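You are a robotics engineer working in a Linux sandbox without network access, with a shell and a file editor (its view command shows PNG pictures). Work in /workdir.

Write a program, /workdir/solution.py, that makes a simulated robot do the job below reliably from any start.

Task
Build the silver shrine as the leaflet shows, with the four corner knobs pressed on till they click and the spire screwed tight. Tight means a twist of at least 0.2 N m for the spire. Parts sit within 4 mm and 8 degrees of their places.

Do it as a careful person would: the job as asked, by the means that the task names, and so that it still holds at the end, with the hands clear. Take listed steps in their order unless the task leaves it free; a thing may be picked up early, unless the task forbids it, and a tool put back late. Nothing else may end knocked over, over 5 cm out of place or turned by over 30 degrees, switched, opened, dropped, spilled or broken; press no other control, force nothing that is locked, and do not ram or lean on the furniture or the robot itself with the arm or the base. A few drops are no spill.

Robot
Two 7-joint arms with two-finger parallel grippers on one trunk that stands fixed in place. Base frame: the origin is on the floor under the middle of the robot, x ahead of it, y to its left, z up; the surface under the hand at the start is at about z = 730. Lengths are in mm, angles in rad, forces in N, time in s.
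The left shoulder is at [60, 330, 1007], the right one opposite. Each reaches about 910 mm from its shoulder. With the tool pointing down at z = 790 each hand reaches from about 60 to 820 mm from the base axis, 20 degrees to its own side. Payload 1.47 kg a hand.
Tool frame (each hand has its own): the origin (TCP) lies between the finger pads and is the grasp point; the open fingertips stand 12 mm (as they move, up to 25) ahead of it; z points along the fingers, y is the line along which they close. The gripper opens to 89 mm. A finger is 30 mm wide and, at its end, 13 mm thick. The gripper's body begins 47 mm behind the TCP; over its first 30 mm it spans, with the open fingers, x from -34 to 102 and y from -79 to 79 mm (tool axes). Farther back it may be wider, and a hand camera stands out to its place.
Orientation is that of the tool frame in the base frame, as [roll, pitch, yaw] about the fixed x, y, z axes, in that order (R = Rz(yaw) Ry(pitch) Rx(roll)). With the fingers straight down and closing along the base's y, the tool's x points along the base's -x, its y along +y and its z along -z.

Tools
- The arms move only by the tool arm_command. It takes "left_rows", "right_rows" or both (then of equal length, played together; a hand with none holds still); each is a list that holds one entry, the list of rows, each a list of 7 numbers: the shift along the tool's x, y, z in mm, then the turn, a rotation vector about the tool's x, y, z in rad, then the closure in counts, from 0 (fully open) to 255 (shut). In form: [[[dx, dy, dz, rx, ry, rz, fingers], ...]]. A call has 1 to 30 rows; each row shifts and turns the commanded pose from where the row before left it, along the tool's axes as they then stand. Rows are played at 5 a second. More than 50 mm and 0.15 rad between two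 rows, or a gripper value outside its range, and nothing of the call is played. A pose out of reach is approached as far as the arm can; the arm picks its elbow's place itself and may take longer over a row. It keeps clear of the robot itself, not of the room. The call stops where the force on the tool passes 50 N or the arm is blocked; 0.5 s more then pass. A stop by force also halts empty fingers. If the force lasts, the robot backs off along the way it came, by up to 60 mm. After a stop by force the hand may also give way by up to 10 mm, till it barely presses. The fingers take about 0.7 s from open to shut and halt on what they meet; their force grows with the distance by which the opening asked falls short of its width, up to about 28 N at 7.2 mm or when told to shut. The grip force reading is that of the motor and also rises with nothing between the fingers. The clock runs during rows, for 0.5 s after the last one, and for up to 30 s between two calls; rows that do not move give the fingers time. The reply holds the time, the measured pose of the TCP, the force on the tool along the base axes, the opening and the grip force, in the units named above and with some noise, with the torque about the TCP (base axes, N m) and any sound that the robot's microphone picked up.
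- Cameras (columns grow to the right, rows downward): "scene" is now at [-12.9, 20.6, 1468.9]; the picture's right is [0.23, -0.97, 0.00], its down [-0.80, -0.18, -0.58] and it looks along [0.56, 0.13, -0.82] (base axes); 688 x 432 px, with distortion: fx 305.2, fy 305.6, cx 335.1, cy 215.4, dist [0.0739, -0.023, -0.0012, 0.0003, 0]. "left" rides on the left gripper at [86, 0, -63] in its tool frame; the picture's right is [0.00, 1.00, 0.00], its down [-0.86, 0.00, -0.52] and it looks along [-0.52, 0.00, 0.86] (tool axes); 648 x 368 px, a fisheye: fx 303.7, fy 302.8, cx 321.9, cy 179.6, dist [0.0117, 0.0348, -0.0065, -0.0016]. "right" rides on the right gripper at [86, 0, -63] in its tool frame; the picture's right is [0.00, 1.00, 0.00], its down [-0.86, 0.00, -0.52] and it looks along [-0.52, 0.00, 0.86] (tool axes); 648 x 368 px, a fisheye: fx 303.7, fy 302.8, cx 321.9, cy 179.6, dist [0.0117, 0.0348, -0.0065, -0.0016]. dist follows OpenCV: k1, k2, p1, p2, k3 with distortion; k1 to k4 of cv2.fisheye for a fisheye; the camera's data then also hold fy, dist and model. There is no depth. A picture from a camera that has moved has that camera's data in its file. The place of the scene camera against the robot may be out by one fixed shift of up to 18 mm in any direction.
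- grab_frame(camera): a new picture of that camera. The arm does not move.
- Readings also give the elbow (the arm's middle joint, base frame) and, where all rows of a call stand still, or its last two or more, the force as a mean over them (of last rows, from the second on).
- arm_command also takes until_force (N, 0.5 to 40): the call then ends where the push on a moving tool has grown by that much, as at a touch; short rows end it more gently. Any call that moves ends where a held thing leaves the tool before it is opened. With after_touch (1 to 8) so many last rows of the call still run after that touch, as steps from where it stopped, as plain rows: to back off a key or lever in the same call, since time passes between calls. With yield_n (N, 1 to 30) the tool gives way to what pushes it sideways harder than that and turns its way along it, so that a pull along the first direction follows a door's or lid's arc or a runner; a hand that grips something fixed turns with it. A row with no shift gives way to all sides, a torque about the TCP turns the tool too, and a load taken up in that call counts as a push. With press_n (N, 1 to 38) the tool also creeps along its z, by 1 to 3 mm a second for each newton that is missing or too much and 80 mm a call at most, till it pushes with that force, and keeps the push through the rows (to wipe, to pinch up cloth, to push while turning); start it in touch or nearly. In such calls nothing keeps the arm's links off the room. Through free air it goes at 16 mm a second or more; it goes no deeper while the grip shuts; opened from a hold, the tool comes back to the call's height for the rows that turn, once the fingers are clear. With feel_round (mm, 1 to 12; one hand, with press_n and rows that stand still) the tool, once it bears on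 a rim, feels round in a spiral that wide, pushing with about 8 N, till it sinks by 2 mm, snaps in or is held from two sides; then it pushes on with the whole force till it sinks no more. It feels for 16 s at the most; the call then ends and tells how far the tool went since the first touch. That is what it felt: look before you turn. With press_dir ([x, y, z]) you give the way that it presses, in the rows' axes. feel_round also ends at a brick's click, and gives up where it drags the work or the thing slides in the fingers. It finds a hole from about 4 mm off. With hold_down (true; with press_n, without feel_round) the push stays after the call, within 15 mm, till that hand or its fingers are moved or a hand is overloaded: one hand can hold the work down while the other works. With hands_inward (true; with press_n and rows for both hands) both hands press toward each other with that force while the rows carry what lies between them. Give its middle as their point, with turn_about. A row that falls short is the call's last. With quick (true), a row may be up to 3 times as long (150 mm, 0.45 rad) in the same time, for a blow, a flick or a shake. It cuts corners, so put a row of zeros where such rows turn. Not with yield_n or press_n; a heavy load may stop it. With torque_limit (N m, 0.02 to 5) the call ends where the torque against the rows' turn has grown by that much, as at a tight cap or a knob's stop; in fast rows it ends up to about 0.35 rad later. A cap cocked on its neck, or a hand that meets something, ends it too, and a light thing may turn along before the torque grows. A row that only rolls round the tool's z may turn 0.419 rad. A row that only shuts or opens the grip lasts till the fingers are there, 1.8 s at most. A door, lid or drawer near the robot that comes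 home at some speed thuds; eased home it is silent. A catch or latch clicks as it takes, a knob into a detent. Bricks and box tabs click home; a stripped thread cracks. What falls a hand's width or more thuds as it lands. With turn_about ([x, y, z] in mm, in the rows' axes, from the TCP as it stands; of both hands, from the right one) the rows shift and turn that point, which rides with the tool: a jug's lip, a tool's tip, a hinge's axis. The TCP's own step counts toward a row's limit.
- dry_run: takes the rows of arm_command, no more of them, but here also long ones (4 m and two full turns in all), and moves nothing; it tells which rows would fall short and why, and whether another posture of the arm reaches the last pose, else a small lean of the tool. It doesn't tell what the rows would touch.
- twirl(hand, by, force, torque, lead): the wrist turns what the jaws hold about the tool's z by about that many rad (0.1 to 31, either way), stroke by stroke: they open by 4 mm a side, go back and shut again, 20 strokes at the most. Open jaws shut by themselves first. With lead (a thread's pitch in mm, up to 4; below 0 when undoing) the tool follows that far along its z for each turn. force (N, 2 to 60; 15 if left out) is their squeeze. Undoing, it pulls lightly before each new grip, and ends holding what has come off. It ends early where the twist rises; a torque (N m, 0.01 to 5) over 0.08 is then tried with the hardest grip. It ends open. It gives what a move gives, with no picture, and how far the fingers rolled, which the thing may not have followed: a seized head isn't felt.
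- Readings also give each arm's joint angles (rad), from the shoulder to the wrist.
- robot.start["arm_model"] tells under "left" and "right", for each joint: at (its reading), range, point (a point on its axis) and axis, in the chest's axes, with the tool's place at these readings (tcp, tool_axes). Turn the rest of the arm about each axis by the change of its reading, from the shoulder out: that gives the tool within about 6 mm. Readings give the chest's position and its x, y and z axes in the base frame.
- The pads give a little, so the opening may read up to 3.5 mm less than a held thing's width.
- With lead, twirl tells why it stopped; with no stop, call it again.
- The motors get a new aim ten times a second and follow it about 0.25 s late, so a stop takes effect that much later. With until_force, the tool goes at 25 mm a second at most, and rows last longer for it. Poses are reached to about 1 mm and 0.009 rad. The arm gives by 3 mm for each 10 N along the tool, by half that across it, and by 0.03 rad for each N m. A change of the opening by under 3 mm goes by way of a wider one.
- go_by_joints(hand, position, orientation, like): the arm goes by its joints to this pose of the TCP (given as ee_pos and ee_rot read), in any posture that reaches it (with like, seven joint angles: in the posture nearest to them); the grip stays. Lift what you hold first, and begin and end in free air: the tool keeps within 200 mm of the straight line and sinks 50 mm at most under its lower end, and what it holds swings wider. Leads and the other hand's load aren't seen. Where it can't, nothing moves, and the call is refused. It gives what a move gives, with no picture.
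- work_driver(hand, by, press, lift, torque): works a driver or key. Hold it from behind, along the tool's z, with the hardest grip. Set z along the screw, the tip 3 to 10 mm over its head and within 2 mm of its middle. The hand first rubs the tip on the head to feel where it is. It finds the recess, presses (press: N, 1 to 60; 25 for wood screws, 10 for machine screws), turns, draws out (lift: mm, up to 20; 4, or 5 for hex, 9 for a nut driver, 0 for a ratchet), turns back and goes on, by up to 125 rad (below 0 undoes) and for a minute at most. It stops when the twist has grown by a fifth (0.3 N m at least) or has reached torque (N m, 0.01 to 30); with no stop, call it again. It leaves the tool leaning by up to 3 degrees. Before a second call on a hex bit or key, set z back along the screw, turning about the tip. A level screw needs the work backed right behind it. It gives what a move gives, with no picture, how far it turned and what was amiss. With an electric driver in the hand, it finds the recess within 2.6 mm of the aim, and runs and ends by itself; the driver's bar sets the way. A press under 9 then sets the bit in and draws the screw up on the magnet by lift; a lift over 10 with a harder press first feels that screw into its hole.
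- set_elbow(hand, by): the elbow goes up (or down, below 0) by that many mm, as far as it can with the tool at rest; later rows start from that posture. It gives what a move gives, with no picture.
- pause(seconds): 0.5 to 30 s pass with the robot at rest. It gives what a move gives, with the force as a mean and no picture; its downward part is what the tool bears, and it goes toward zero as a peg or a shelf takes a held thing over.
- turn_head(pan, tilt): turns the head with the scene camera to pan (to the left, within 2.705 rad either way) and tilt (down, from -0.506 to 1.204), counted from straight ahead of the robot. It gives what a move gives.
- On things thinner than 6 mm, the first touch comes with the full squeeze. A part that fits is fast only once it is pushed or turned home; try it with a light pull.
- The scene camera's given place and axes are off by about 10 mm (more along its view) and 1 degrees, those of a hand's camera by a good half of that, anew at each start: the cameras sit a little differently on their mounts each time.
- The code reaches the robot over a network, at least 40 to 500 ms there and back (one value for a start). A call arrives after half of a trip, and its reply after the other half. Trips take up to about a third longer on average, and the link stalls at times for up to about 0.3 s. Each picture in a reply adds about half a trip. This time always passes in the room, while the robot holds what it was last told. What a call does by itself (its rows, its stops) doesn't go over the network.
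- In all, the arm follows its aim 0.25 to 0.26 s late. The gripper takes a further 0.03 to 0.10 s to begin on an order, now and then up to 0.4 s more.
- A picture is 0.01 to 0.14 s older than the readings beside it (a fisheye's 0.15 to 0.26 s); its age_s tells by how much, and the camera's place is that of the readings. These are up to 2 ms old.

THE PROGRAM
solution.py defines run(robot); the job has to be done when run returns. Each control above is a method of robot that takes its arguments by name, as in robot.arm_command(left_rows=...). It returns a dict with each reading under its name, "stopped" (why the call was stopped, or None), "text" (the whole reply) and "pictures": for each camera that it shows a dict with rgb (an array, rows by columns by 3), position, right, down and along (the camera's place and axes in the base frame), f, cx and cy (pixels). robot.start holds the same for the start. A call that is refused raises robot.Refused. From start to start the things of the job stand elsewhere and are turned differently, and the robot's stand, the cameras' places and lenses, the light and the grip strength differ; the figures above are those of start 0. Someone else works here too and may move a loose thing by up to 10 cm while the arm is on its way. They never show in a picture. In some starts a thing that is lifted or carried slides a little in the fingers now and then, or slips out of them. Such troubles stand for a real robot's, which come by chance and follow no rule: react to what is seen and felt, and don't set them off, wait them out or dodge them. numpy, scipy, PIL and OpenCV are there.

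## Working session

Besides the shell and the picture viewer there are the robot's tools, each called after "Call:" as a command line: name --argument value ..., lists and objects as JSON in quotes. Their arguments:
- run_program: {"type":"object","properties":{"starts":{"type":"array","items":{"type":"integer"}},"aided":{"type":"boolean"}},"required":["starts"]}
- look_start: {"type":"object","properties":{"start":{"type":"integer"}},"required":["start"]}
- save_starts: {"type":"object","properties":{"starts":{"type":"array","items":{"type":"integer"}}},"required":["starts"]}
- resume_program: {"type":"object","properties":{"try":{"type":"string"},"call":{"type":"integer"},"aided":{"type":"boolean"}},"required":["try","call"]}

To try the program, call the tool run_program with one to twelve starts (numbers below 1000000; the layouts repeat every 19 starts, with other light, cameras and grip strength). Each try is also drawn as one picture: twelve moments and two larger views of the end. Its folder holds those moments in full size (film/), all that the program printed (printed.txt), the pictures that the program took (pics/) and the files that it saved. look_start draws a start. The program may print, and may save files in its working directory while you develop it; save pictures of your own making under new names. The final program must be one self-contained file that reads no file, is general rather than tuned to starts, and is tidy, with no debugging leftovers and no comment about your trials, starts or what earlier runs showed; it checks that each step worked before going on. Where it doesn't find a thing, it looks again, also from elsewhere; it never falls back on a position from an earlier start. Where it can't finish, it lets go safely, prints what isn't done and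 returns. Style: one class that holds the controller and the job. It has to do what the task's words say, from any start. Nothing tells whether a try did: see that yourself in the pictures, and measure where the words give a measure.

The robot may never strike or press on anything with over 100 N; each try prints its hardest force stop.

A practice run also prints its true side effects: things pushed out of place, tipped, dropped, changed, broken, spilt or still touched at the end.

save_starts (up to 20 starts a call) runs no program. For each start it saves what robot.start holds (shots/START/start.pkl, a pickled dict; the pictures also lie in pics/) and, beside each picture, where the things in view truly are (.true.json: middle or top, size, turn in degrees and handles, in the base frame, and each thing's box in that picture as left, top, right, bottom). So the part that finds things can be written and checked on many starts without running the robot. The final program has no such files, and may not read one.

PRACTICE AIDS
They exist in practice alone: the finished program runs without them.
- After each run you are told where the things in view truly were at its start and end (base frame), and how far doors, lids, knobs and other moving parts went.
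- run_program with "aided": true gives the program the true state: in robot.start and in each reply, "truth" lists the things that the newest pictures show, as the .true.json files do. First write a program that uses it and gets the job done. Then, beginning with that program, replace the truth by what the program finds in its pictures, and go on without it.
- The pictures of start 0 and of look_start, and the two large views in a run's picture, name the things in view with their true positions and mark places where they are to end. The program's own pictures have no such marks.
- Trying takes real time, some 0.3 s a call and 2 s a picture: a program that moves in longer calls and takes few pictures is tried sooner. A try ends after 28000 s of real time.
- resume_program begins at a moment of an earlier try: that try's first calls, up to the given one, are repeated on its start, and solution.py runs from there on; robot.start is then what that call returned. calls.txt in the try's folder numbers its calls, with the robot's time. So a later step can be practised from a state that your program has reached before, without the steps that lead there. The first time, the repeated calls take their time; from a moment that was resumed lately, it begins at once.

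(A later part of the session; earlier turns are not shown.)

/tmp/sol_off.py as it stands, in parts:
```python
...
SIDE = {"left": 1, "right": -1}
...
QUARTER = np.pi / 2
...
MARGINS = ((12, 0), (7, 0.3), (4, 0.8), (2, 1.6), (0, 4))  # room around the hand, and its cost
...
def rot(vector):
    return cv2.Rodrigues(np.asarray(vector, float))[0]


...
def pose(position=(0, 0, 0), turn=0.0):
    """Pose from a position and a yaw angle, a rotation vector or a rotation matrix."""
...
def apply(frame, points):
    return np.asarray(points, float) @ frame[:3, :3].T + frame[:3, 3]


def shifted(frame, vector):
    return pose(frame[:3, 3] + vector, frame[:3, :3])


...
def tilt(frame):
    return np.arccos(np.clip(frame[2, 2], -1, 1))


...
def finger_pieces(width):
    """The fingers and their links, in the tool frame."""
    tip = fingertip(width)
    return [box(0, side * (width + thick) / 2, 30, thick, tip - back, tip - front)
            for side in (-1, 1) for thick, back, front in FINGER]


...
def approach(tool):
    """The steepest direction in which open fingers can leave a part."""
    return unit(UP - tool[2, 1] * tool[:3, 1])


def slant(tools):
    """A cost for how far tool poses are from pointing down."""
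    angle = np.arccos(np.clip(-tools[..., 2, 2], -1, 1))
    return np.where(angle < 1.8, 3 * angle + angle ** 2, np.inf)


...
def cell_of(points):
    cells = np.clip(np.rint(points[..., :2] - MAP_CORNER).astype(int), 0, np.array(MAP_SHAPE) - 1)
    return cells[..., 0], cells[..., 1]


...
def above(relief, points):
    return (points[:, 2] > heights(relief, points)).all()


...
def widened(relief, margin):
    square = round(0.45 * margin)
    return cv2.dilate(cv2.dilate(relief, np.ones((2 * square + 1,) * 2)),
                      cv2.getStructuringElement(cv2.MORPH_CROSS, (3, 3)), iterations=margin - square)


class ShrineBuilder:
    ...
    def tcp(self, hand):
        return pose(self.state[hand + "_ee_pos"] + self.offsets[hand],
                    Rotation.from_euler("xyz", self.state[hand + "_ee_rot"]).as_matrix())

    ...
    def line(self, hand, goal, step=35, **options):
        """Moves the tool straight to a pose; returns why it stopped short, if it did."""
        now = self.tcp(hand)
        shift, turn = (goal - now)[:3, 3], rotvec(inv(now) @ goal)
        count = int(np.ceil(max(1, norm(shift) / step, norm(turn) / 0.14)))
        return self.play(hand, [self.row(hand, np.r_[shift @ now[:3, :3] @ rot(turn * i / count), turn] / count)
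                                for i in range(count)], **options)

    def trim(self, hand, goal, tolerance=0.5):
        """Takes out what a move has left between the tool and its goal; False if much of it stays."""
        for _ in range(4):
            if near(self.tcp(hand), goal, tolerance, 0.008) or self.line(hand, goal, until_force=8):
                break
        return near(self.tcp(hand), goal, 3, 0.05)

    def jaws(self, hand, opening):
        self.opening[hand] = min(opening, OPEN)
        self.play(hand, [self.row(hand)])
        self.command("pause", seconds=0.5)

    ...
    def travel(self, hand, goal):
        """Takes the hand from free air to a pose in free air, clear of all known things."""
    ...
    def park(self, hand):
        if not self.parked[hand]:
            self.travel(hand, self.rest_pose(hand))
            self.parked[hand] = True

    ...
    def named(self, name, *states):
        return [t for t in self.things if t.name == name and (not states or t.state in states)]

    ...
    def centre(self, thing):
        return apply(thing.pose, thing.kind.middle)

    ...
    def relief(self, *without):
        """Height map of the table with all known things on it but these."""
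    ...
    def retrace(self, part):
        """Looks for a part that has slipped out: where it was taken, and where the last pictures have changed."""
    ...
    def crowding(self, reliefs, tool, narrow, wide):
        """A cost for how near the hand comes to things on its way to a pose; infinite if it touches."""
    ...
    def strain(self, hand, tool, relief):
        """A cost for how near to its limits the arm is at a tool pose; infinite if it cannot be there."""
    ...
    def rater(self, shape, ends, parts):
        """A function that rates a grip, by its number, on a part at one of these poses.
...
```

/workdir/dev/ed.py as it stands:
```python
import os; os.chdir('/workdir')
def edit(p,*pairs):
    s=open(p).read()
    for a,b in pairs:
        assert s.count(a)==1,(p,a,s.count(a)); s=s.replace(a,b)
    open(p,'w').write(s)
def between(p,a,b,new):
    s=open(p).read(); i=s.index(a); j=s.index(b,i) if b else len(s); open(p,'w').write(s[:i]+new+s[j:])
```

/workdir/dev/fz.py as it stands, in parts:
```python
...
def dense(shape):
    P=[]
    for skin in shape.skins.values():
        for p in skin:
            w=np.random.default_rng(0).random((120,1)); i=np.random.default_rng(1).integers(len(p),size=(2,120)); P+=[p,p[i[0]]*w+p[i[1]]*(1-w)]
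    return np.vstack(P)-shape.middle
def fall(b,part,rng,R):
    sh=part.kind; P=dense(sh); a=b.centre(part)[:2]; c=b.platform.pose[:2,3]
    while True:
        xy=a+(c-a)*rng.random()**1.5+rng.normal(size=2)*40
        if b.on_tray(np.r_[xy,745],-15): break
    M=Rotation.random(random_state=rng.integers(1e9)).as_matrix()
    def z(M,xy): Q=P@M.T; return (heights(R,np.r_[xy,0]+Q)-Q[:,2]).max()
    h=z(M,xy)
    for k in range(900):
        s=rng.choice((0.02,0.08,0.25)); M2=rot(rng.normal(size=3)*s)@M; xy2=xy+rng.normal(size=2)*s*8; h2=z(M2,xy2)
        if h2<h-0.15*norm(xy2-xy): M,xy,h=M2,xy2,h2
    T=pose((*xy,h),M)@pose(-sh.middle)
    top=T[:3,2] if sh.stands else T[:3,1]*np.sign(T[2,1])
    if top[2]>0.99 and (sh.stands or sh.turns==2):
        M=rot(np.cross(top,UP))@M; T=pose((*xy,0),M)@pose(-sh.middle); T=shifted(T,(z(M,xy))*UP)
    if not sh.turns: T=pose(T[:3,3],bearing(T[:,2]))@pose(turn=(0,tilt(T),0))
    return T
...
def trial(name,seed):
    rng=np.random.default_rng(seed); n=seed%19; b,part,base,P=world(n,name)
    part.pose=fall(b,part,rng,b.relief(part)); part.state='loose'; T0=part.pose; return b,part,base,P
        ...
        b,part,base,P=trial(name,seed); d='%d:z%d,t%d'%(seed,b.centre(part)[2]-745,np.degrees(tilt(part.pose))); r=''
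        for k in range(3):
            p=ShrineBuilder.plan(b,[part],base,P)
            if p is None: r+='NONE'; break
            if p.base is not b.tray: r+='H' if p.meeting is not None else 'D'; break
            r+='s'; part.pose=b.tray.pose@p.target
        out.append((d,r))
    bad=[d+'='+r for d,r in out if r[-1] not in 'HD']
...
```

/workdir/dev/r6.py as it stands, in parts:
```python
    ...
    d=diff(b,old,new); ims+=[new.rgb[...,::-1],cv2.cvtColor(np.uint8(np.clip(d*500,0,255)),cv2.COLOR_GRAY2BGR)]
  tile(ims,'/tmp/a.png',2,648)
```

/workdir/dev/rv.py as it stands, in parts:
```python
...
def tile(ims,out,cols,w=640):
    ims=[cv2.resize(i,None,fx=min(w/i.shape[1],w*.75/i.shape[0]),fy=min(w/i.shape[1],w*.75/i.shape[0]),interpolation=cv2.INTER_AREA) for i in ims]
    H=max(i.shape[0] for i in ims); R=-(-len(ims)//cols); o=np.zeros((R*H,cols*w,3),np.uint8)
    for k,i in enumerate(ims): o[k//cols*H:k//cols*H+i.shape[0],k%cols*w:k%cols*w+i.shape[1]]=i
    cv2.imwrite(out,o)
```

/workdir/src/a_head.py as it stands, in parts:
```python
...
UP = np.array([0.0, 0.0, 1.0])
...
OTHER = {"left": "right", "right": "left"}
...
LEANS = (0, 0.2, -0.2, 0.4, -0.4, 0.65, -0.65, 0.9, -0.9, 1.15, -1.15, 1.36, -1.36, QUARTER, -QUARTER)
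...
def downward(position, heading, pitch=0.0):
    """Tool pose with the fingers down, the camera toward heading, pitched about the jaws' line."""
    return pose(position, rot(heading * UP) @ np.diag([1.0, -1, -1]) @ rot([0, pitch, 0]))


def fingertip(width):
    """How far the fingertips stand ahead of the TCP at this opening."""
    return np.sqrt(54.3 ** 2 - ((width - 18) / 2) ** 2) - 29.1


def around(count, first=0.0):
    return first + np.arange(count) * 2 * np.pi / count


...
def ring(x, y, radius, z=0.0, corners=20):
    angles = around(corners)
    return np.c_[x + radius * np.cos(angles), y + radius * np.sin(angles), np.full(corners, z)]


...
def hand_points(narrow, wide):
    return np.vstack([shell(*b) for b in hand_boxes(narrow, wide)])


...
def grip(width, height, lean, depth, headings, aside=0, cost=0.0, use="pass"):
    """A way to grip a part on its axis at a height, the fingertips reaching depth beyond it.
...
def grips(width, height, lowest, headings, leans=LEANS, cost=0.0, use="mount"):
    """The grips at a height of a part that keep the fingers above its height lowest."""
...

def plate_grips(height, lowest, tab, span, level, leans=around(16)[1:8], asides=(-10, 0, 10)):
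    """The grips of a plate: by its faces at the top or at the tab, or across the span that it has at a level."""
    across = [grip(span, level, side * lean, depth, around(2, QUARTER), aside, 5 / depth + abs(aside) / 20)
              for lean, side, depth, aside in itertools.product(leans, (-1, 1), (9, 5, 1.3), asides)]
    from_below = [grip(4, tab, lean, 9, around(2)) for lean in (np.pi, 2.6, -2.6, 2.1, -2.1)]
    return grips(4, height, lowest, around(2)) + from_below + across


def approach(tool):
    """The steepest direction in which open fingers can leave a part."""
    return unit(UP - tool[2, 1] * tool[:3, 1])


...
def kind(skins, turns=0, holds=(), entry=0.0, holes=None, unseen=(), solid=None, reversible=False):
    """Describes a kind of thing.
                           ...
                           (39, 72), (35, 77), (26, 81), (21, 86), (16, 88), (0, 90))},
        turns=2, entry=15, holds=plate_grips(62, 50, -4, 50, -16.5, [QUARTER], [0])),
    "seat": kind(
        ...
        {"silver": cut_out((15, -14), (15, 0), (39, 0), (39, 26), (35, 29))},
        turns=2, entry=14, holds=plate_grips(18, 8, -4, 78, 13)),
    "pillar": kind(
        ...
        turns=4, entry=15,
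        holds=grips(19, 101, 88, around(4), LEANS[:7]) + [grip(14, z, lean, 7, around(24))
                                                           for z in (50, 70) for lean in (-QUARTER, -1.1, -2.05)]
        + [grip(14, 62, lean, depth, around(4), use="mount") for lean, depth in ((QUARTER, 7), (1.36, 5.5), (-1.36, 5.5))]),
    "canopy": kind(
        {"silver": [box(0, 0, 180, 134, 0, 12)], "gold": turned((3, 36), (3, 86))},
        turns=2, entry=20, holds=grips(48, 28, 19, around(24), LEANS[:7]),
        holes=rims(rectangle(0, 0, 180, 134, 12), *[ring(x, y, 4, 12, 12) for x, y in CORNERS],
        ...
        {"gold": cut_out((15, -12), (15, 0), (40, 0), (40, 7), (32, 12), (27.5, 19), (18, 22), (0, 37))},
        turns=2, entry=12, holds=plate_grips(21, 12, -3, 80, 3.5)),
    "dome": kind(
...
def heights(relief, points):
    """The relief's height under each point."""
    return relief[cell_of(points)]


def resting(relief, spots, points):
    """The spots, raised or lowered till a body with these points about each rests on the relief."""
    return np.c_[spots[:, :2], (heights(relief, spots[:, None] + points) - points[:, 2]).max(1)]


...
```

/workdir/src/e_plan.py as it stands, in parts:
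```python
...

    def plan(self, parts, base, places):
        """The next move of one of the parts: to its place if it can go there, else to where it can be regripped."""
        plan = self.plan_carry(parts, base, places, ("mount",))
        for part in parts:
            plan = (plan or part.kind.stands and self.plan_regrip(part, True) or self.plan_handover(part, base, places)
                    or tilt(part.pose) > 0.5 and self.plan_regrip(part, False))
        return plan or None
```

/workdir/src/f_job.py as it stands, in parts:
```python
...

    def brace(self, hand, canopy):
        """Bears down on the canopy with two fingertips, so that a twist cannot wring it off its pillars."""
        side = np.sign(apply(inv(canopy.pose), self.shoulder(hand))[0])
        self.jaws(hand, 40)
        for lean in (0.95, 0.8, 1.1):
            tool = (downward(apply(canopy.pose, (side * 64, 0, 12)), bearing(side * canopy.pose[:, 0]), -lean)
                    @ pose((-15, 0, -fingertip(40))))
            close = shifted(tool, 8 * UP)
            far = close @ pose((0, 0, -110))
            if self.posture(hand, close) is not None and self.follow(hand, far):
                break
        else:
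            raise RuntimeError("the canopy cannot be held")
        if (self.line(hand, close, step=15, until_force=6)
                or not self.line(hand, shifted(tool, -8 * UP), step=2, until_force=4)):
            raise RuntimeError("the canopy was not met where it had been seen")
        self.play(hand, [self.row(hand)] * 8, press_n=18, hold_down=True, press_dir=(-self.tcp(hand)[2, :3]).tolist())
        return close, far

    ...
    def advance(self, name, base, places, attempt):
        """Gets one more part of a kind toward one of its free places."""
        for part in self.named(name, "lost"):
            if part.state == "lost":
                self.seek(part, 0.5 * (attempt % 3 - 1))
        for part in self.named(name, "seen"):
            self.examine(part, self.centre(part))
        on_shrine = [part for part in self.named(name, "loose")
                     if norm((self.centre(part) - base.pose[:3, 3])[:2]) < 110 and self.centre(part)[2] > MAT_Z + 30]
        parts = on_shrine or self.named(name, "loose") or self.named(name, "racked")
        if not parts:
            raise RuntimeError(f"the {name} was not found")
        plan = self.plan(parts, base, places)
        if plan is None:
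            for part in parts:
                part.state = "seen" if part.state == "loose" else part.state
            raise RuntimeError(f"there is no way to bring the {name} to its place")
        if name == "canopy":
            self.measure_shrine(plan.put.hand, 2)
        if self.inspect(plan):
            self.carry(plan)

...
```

```bash
cd /workdir/dev; export OMP_NUM_THREADS=1 OPENBLAS_NUM_THREADS=1; PYTHONPATH=. python3 - <<'E'
from ed import *
edit('dev/fz.py',('''    return np.vstack(P)-shape.middle
''','''    return np.vstack(P)-com(shape)
def com(shape):
    from scipy.spatial import ConvexHull
    L=[p for skin in shape.skins.values() for p in skin]; V=np.array([ConvexHull(p).volume for p in L]); return V@np.array([p.mean(0) for p in L])/V.sum()
'''),("T=pose((*xy,h),M)@pose(-sh.middle)","T=pose((*xy,h),M)@pose(-com(sh))\n    if sh.reversible and tilt(T)>QUARTER: M=M@rot((np.pi,0,0))"),("T=pose((*xy,0),M)@pose(-sh.middle)","T=pose((*xy,0),M)@pose(-com(sh))"))
E
cat > fd.py <<'E'
from fz import *
ims=[]
for a in sys.argv[1:]:
    name,seed=a.split(':'); b,part,base,P=trial(name,int(seed)); sh=part.kind
    rate=b.rater(sh,[part.pose]+[base.pose@p for p in P],[part]); R=b.relief(part); maps=[widened(R,m) for m,_ in MARGINS]
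    st={'slant':0,'corner':0,'crowd':0,'arm':0,'ok':0}
    for g in sh.grips:
        for T in part.pose@g.tools:
            if slant(T)==np.inf: k='slant'
            elif not above(R,apply(T,np.vstack(finger_pieces(g.width)))): k='corner'
            elif b.crowding(maps,T,g.width,g.width+8)==np.inf: k='crowd'
            elif min(b.strain(h,T,maps[0])+b.strain(h,shifted(T,50*approach(T)),maps[0]) for h in SIDE)==np.inf: k='arm'
            else: k='ok'
            st[k]+=1
    print(a,np.round(b.centre(part)),int(np.degrees(tilt(part.pose))),st)
    c=cell_of(b.centre(part)); im=cv2.applyColorMap(np.uint8(np.clip((R-730)*1.4,0,255)),cv2.COLORMAP_JET)
    for q in apply(part.pose,dense(sh)+com(sh)): im[cell_of(q)]=255
    im=np.pad(im,((100,100),(100,100),(0,0)))[c[0]:c[0]+200,c[1]:c[1]+200]; im=np.ascontiguousarray(im); cv2.putText(im,a,(2,12),0,.45,(255,255,255)); ims.append(im)
from rv import tile
tile(ims,'/tmp/a.png',5,266)
E
python3 fd.py pillar:0 pillar:5 pillar:7 pillar:8 pillar:9 gable:0 gable:2 gable:6 gable:1 gable:7 vase:2 vase:7 vase:8 vase:11 vase:9 knob:2 knob:3 knob:0 knob:6 knob:9
```

```text
pillar:0 [513.  32. 755.] 90 {'slant': 95, 'corner': 353, 'crowd': 0, 'arm': 0, 'ok': 0}
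pillar:5 [ 448. -149.  800.] 44 {'slant': 56, 'corner': 89, 'crowd': 47, 'arm': 8, 'ok': 248}
pillar:7 [ 606. -184.  755.] 90 {'slant': 97, 'corner': 350, 'crowd': 1, 'arm': 0, 'ok': 0}
pillar:8 [ 597. -227.  755.] 90 {'slant': 95, 'corner': 353, 'crowd': 0, 'arm': 0, 'ok': 0}
pillar:9 [463. -18. 755.] 90 {'slant': 97, 'corner': 335, 'crowd': 16, 'arm': 0, 'ok': 0}
gable:0 [469.  14. 747.] 89 {'slant': 126, 'corner': 368, 'crowd': 0, 'arm': 0, 'ok': 0}
gable:2 [ 387. -219.  747.] 90 {'slant': 126, 'corner': 368, 'crowd': 0, 'arm': 0, 'ok': 0}
gable:6 [ 454. -155.  747.] 89 {'slant': 126, 'corner': 368, 'crowd': 0, 'arm': 0, 'ok': 0}
gable:1 [515. -16. 768.] 76 {'slant': 112, 'corner': 360, 'crowd': 10, 'arm': 0, 'ok': 12}
gable:7 [ 554. -208.  763.] 84 {'slant': 178, 'corner': 314, 'crowd': 2, 'arm': 0, 'ok': 0}Traceback (most recent call last):
  File "/workdir/dev/fd.py", line 4, in <module>
    name,seed=a.split(':'); b,part,base,P=trial(name,int(seed)); sh=part.kind
                                          ~~~~~^^^^^^^^^^^^^^^^
  File "/workdir/dev/fz.py", line 39, in trial
    part.pose=fall(b,part,rng,b.relief(part)); part.state='loose'; T0=part.pose; return b,part,base,P
              ~~~~^^^^^^^^^^^^^^^^^^^^^^^^^^^
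  File "/workdir/dev/fz.py", line 13, in fall
    sh=part.kind; P=dense(sh); a=b.centre(part)[:2]; c=b.platform.pose[:2,3]
                    ~~~~~^^^^
  File "/workdir/dev/fz.py", line 8, in dense
    return np.vstack(P)-com(shape)
                        ~~~^^^^^^^
  File "/workdir/dev/fz.py", line 11, in com
    L=[p for skin in shape.skins.values() for p in skin]; V=np.array([ConvexHull(p).volume for p in L]); return V@np.array([p.mean(0) for p in L])/V.sum()
                                                                      ~~~~~~~~~~^^^
  File "scipy/spatial/_qhull.pyx", line 2492, in scipy.spatial._qhull.ConvexHull.__init__
  File "scipy/spatial/_qhull.pyx", line 356, in scipy.spatial._qhull._Qhull.__init__
scipy.spatial._qhull.QhullError: QH6154 Qhull precision error: Initial simplex is flat (facet 1 is coplanar with the interior point)

While executing:  | qhull i Qt
Options selected for Qhull 2020.2.r 2020/08/31:
  run-id 1915928070  incidence  Qtriangulate  _pre-merge  _zero-centrum
  _max-width 17  Error-roundoff 1.2e-14  _one-merge 8.3e-14
  _near-inside 4.1e-13  Visible-distance 2.4e-14  U-max-coplanar 2.4e-14
  Width-outside 4.7e-14  _wide-facet 1.4e-13  _maxoutside 9.4e-14

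The input to qhull appears to be less than 3 dimensional, or a
computation has overflowed.

Qhull could not construct a clearly convex simplex from points:
- p25(v4): 5.2e-16   8.5     0
- p35(v3): -1.6e-15  -8.5     0
- p20(v2):   8.5     0     0
- p30(v1):  -8.5 1e-15     0

The center point is coplanar with a facet, or a vertex is coplanar
with a neighboring facet.  The maximum round off error for
computing distances is 1.2e-14.  The center point, facets and distances
to the center point are as follows:

center point -4.441e-16 2.602e-16        0

facet p35 p20 p30 distance=    0
facet p25 p20 p30 distance=    0
facet p25 p35 p30 distance=    0
facet p25 p35 p20 distance=    0

These points either have a maximum or minimum x-coordinate, or
they maximize the determinant for k coordinates.  Trial points
are first selected from points that maximize a coordinate.

The min and max coordinates for each dimension are:
  0:      -8.5       8.5  difference=   17
  1:      -8.5       8.5  difference=   17
  2:         0         0  difference=    0

If the input should be full dimensional, you have several options that
may determine an initial simplex:
  - use 'QJ'  to joggle the input and make it full dimensional
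  - use 'QbB' to scale the points to the unit cube
  - use 'QR0' to randomly rotate the input for different maximum points
  - use 'Qs'  to search all points for the initial simplex
  - use 'En'  to specify a maximum roundoff error less than 1.2e-14.
  - trace execution with 'T3' to see the determinant for each point.

If the input is lower dimensional:
  - use 'QJ' to joggle the input and make it full dimensional
  - use 'Qbk:0Bk:0' to delete coordinate k from the input.  You should
    pick the coordinate with the least range.  The hull will have the
    correct topology.
  - determine the flat containing the points, rotate the points
    into a coordinate plane, and delete the other coordinates.
  - add one or more points to make the input full dimensional.
```

View /tmp/a.png

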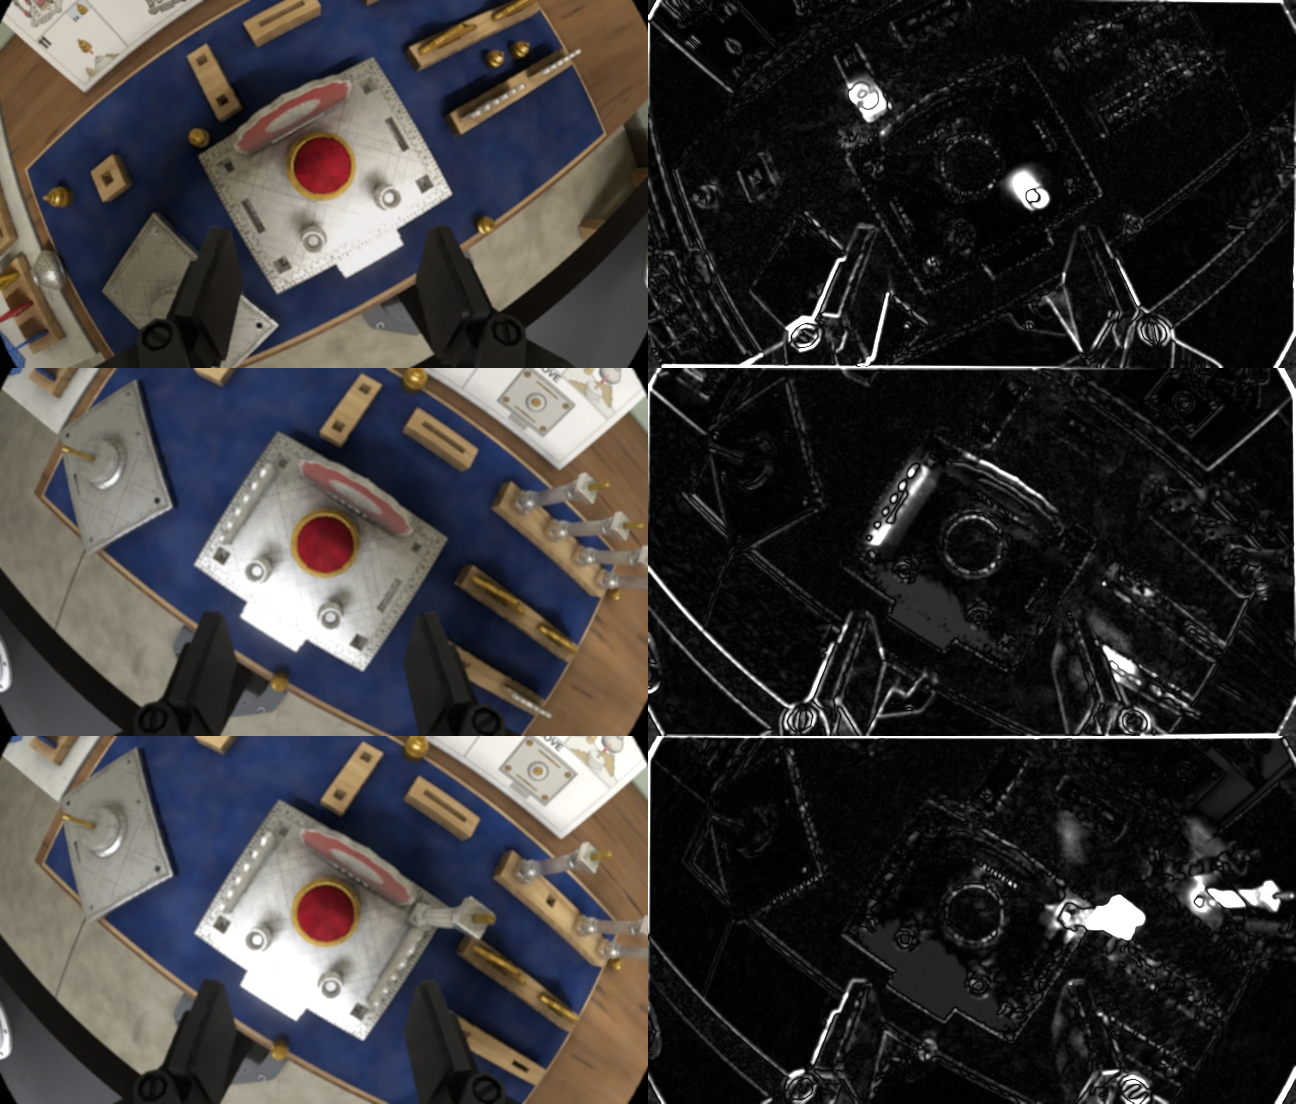

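```bash
cd /workdir/dev; export OMP_NUM_THREADS=1 OPENBLAS_NUM_THREADS=1; sed -i 's/ConvexHull(p).volume/ConvexHull(p,qhull_options="QJ").volume/' fz.py; python3 fd.py pillar:0 pillar:7 pillar:8 pillar:9 pillar:11 gable:0 gable:2 gable:6 gable:9 gable:7 vase:2 vase:7 vase:8 vase:11 vase:9 knob:2 knob:3 knob:0 knob:6 knob:9 2>&1 | tail -22
```

```text
pillar:0 [513.  32. 755.] 90 {'slant': 95, 'corner': 353, 'crowd': 0, 'arm': 0, 'ok': 0}
pillar:7 [ 606. -184.  755.] 90 {'slant': 97, 'corner': 350, 'crowd': 1, 'arm': 0, 'ok': 0}
pillar:8 [ 597. -227.  755.] 90 {'slant': 95, 'corner': 353, 'crowd': 0, 'arm': 0, 'ok': 0}
pillar:9 [463. -18. 755.] 90 {'slant': 97, 'corner': 335, 'crowd': 16, 'arm': 0, 'ok': 0}
pillar:11 [ 657. -189.  755.] 90 {'slant': 97, 'corner': 327, 'crowd': 24, 'arm': 0, 'ok': 0}
gable:0 [469.  14. 747.] 89 {'slant': 126, 'corner': 368, 'crowd': 0, 'arm': 0, 'ok': 0}
gable:2 [ 387. -219.  747.] 90 {'slant': 126, 'corner': 368, 'crowd': 0, 'arm': 0, 'ok': 0}
gable:6 [ 454. -155.  747.] 89 {'slant': 126, 'corner': 368, 'crowd': 0, 'arm': 0, 'ok': 0}
gable:9 [434. -28. 748.] 89 {'slant': 126, 'corner': 368, 'crowd': 0, 'arm': 0, 'ok': 0}
gable:7 [ 554. -208.  763.] 84 {'slant': 178, 'corner': 314, 'crowd': 2, 'arm': 0, 'ok': 0}
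vase:2 [485.  77. 756.] 94 {'slant': 2538, 'corner': 3750, 'crowd': 0, 'arm': 0, 'ok': 0}
vase:7 [609. -35. 756.] 94 {'slant': 2538, 'corner': 3748, 'crowd': 2, 'arm': 0, 'ok': 0}
vase:8 [613.  34. 756.] 94 {'slant': 2538, 'corner': 3748, 'crowd': 2, 'arm': 0, 'ok': 0}
vase:11 [618.  33. 756.] 94 {'slant': 2538, 'corner': 3750, 'crowd': 0, 'arm': 0, 'ok': 0}
vase:9 [449.  33. 792.] 94 {'slant': 2538, 'corner': 3730, 'crowd': 20, 'arm': 0, 'ok': 0}
knob:2 [ 374. -287.  760.] 0 {'slant': 0, 'corner': 1180, 'crowd': 617, 'arm': 4, 'ok': 215}
knob:3 [270. -38. 754.] 90 {'slant': 602, 'corner': 1414, 'crowd': 0, 'arm': 0, 'ok': 0}
knob:0 [489. 115. 907.] 90 {'slant': 602, 'corner': 1382, 'crowd': 30, 'arm': 0, 'ok': 2}
knob:6 [483. -84. 754.] 90 {'slant': 602, 'corner': 1414, 'crowd': 0, 'arm': 0, 'ok': 0}
knob:9 [397. -24. 761.] 0 {'slant': 0, 'corner': 1832, 'crowd': 181, 'arm': 0, 'ok': 3}
```

View /tmp/a.png

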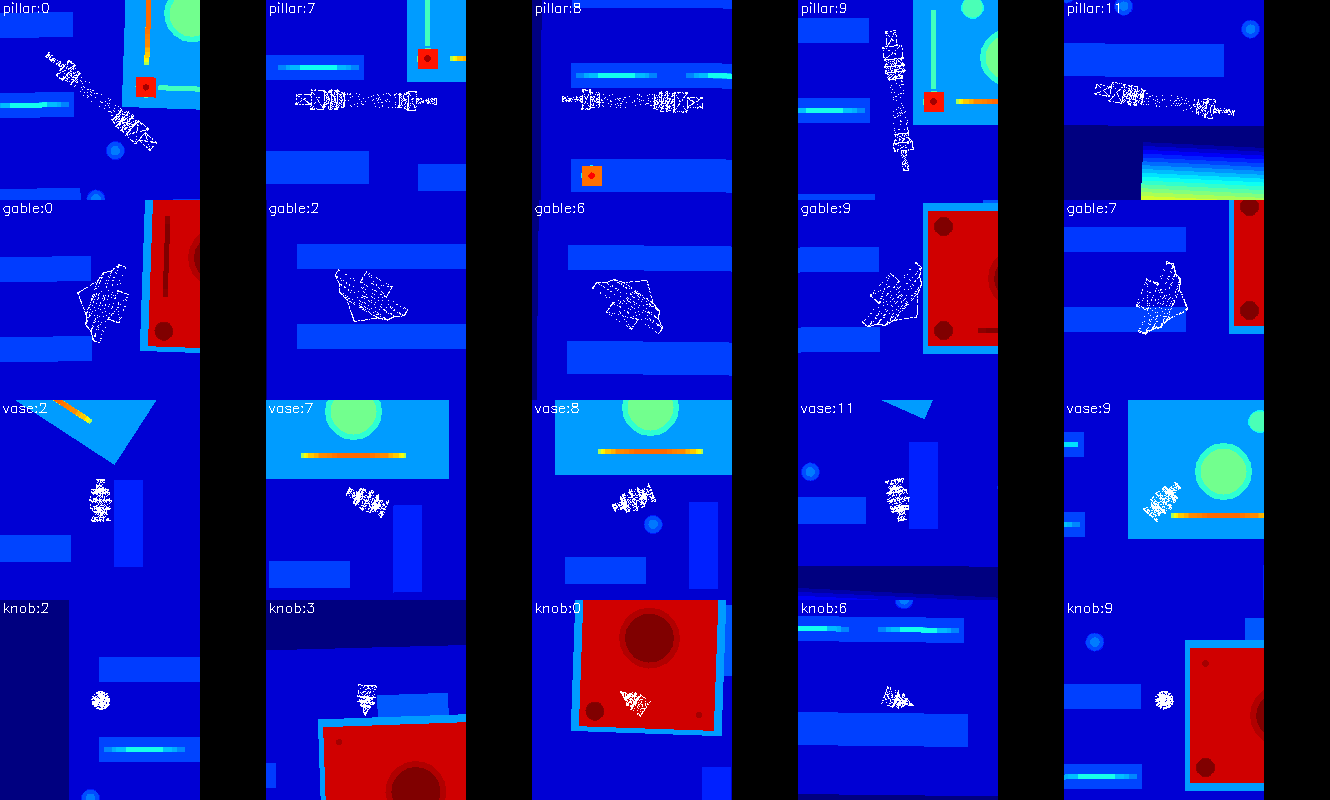

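```bash
cd /workdir; export OMP_NUM_THREADS=1 OPENBLAS_NUM_THREADS=1; PYTHONPATH=dev python3 - <<'E'
from ed import *
between('src/a_head.py','def plate_grips(','def approach(','''def plate_grips(height, lowest, tab, ends=None):
    """The grips of a plate: by its faces at the top or at the tab, across the tab, and across its ends.

    ends holds the plate's width and the height at which it has it.
    """
    found = grips(4, height, lowest, around(2)) + [grip(4, -4, lean, 9, around(2)) for lean in (np.pi, 2.6, -2.6, 2.1, -2.1)]
    spans = [((tab, -16.5), side * QUARTER, 0) for side in (-1, 1)]
    spans += itertools.product([ends] if ends else [], around(16, -np.pi), (-10, 0, 10))
    return found + [grip(*span, lean, depth, around(2, QUARTER), aside, 5 / depth + abs(aside) / 20)
                    for span, lean, aside in spans for depth in (9, 5, 1.3)]


''')
edit('src/a_head.py',('plate_grips(62, 50, -4, 50, -16.5, [QUARTER], [0])','plate_grips(62, 50, 50)'),('plate_grips(18, 8, -4, 78, 13)','plate_grips(18, 8, 30, (78, 13))'),('plate_grips(21, 12, -3, 80, 3.5)','plate_grips(21, 12, 30, (80, 3.5))'))
between('src/a_head.py','        holds=grips(19, 101','    "canopy": kind','''        holds=grips(19, 101, 88, around(4), LEANS[:7])
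        + [grip(14, 62, lean, depth, around(4), use="mount") for lean, depth in ((QUARTER, 7), (1.36, 5), (-1.36, 5))]
        + [grip(width, z, lean, depth, around(24), cost=abs(z - 55) / 30 + (depth < 7))
           for width, z in ((19, -2), (20, 23), (14, 48), (14, 60), (14, 73), (19, 110))
           for lean, depth in ((-QUARTER, 7), (QUARTER, 7), (-1.1, 7), (-2.05, 7), (-1.1, 1), (2.05, 1))]),
''')
edit('src/e_plan.py',('''    def plan(self, parts''','''    def slides(self, part):
        """Shifts, the best first, that take a part along what it lies on to where it has more room."""
        relief, points = self.relief(part), apply(part.pose, part.kind.points)
        floor, passable = points[:, 2].min(), cv2.erode(relief, np.ones((5, 5)))
        room = np.minimum(cv2.distanceTransform(np.uint8(relief < floor + 5), cv2.DIST_L2, 5), 35)
        room = room + 0.3 * np.minimum(cv2.distanceTransform(np.uint8(relief < floor + 70), cv2.DIST_L2, 5), 90)
        offers = []
        for direction in ring(0, 0, 1, corners=24):
            way = [np.zeros(3)]
            while len(way) < 26 and above(passable, points + way[-1] + 5 * direction + 2 * UP) and (
                    heights(relief, self.centre(part) + way[-1] + 5 * direction + ring(0, 0, 14)) > floor - 5).all():
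                way.append(way[-1] + 5 * direction)
            rooms = heights(room, np.array(way)[:, None] + points)
            gains = rooms.min(1) + rooms.mean(1) - 0.5 * np.arange(len(way))
            offers.append((gains.max() - gains[0], way[gains.argmax()]))
        return [shift for gain, shift in sorted(offers, key=lambda offer: -offer[0]) if gain > 3]

    def plan_drag(self, part):
        """Chooses how shut fingertips slide a part that cannot be gripped; None if they cannot."""
        relief, body, middle = widened(self.relief(part), 2), hand_points(0, 0), self.centre(part)
        surface, tips = self.relief(), body[body[:, 2] > fingertip(0) - 10]
        spots = middle + np.vstack([np.zeros(3), *[ring(0, 0, radius, corners=8) for radius in (4, 8, 16)]])
        touches = []
        for heading, lean in itertools.product(around(12), LEANS[:9]):
            frame = downward((0, 0, 0), heading, lean)
            frame = frame @ pose((15 * np.sign(lean), 0, -fingertip(0)))
            for spot in resting(surface, spots, apply(frame, tips)):
                tool = shifted(frame, spot)
                if spot[2] < middle[2] + 25 and above(relief + 1.5, apply(tool, tips)):
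                    touches.append((norm((spot - middle)[:2]) / 3 + slant(tool), tool))
        touches.sort(key=lambda touch: touch[0])
        for shift, (_, tool) in itertools.product(self.slides(part)[:6], touches[:400]):
            way = [shifted(tool, share * shift) for share in np.linspace(0, 1, 8)]
            if all(above(relief, apply(frame, body)) for frame in way):
                costs = {hand: sum(self.strain(hand, frame, relief) for frame in (shifted(tool, 50 * UP), tool, way[-1]))
                         for hand in SIDE}
                if min(costs.values()) < 9:
                    return Record(part=part, hand=min(costs, key=costs.get), tool=tool, shift=shift)
        return None

    def plan(self, parts'''))
edit('src/f_job.py',('''    def brace(self''','''    def drag(self, plan):
        """Slides a part under the shut fingertips, and looks where it has gone."""
        hand, part = plan.hand, plan.part
        self.park(OTHER[hand])
        self.jaws(hand, 0)
        self.travel(hand, shifted(plan.tool, 50 * UP))
        self.line(hand, shifted(plan.tool, 8 * UP), step=10, until_force=4)
        self.trim(hand, shifted(plan.tool, 8 * UP))
        if self.line(hand, shifted(plan.tool, -25 * UP), step=2, until_force=3):
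            self.line(hand, shifted(self.tcp(hand), plan.shift), step=4, press_n=4,
                      press_dir=(-self.tcp(hand)[2, :3]).tolist())
        self.line(hand, shifted(self.tcp(hand), 50 * UP), step=10)
        self.snags.append((hand, plan.tool))
        part.pose = shifted(part.pose, plan.shift)
        self.retrace(part)

    def brace(self'''),
('''        if plan is None:
            for part in parts:
                part.state = "seen" if part.state == "loose" else part.state
            raise''','''        if plan is None:
            for part in self.named(name, "loose"):
                slide = self.plan_drag(part)
                if slide:
                    self.drag(slide)
                    return
                part.state = "seen"
            raise'''))
edit('dev/fz.py',("for k in range(3):","for k in range(5):"),("if p is None: r+='NONE'; break","""if p is None:
                q=b.plan_drag(part)
                if q is None: r+='NONE'; break
                r+='g'; part.pose=shifted(part.pose,q.shift); part.pose=fall(b,part,rng,b.relief(part),part.pose); continue"""),
("def fall(b,part,rng,R):","def fall(b,part,rng,R,T=None):"),("    def z(M,xy)","    if T is not None: M,xy=T[:3,:3],apply(T,com(sh))[:2]\n    def z(M,xy)"))
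E
cd dev; (timeout 570 python3 fz.py 0 14 arch railing gable pillar cushion > /tmp/f1.txt 2>&1 &  timeout 570 python3 fz.py 0 14 knob vase spire > /tmp/f2.txt 2>&1; wait); cat /tmp/f1.txt /tmp/f2.txt
```

```text
Traceback (most recent call last):
  File "/workdir/dev/fz.py", line 51, in <module>
    r+='g'; part.pose=shifted(part.pose,q.shift); part.pose=fall(b,part,rng,b.relief(part),part.pose); continue
                                                                        ^^^
NameError: name 'rng' is not defined. Did you mean: 'ring'?
Traceback (most recent call last):
  File "/workdir/dev/fz.py", line 51, in <module>
    r+='g'; part.pose=shifted(part.pose,q.shift); part.pose=fall(b,part,rng,b.relief(part),part.pose); continue
                                                                        ^^^
NameError: name 'rng' is not defined. Did you mean: 'ring'?
```

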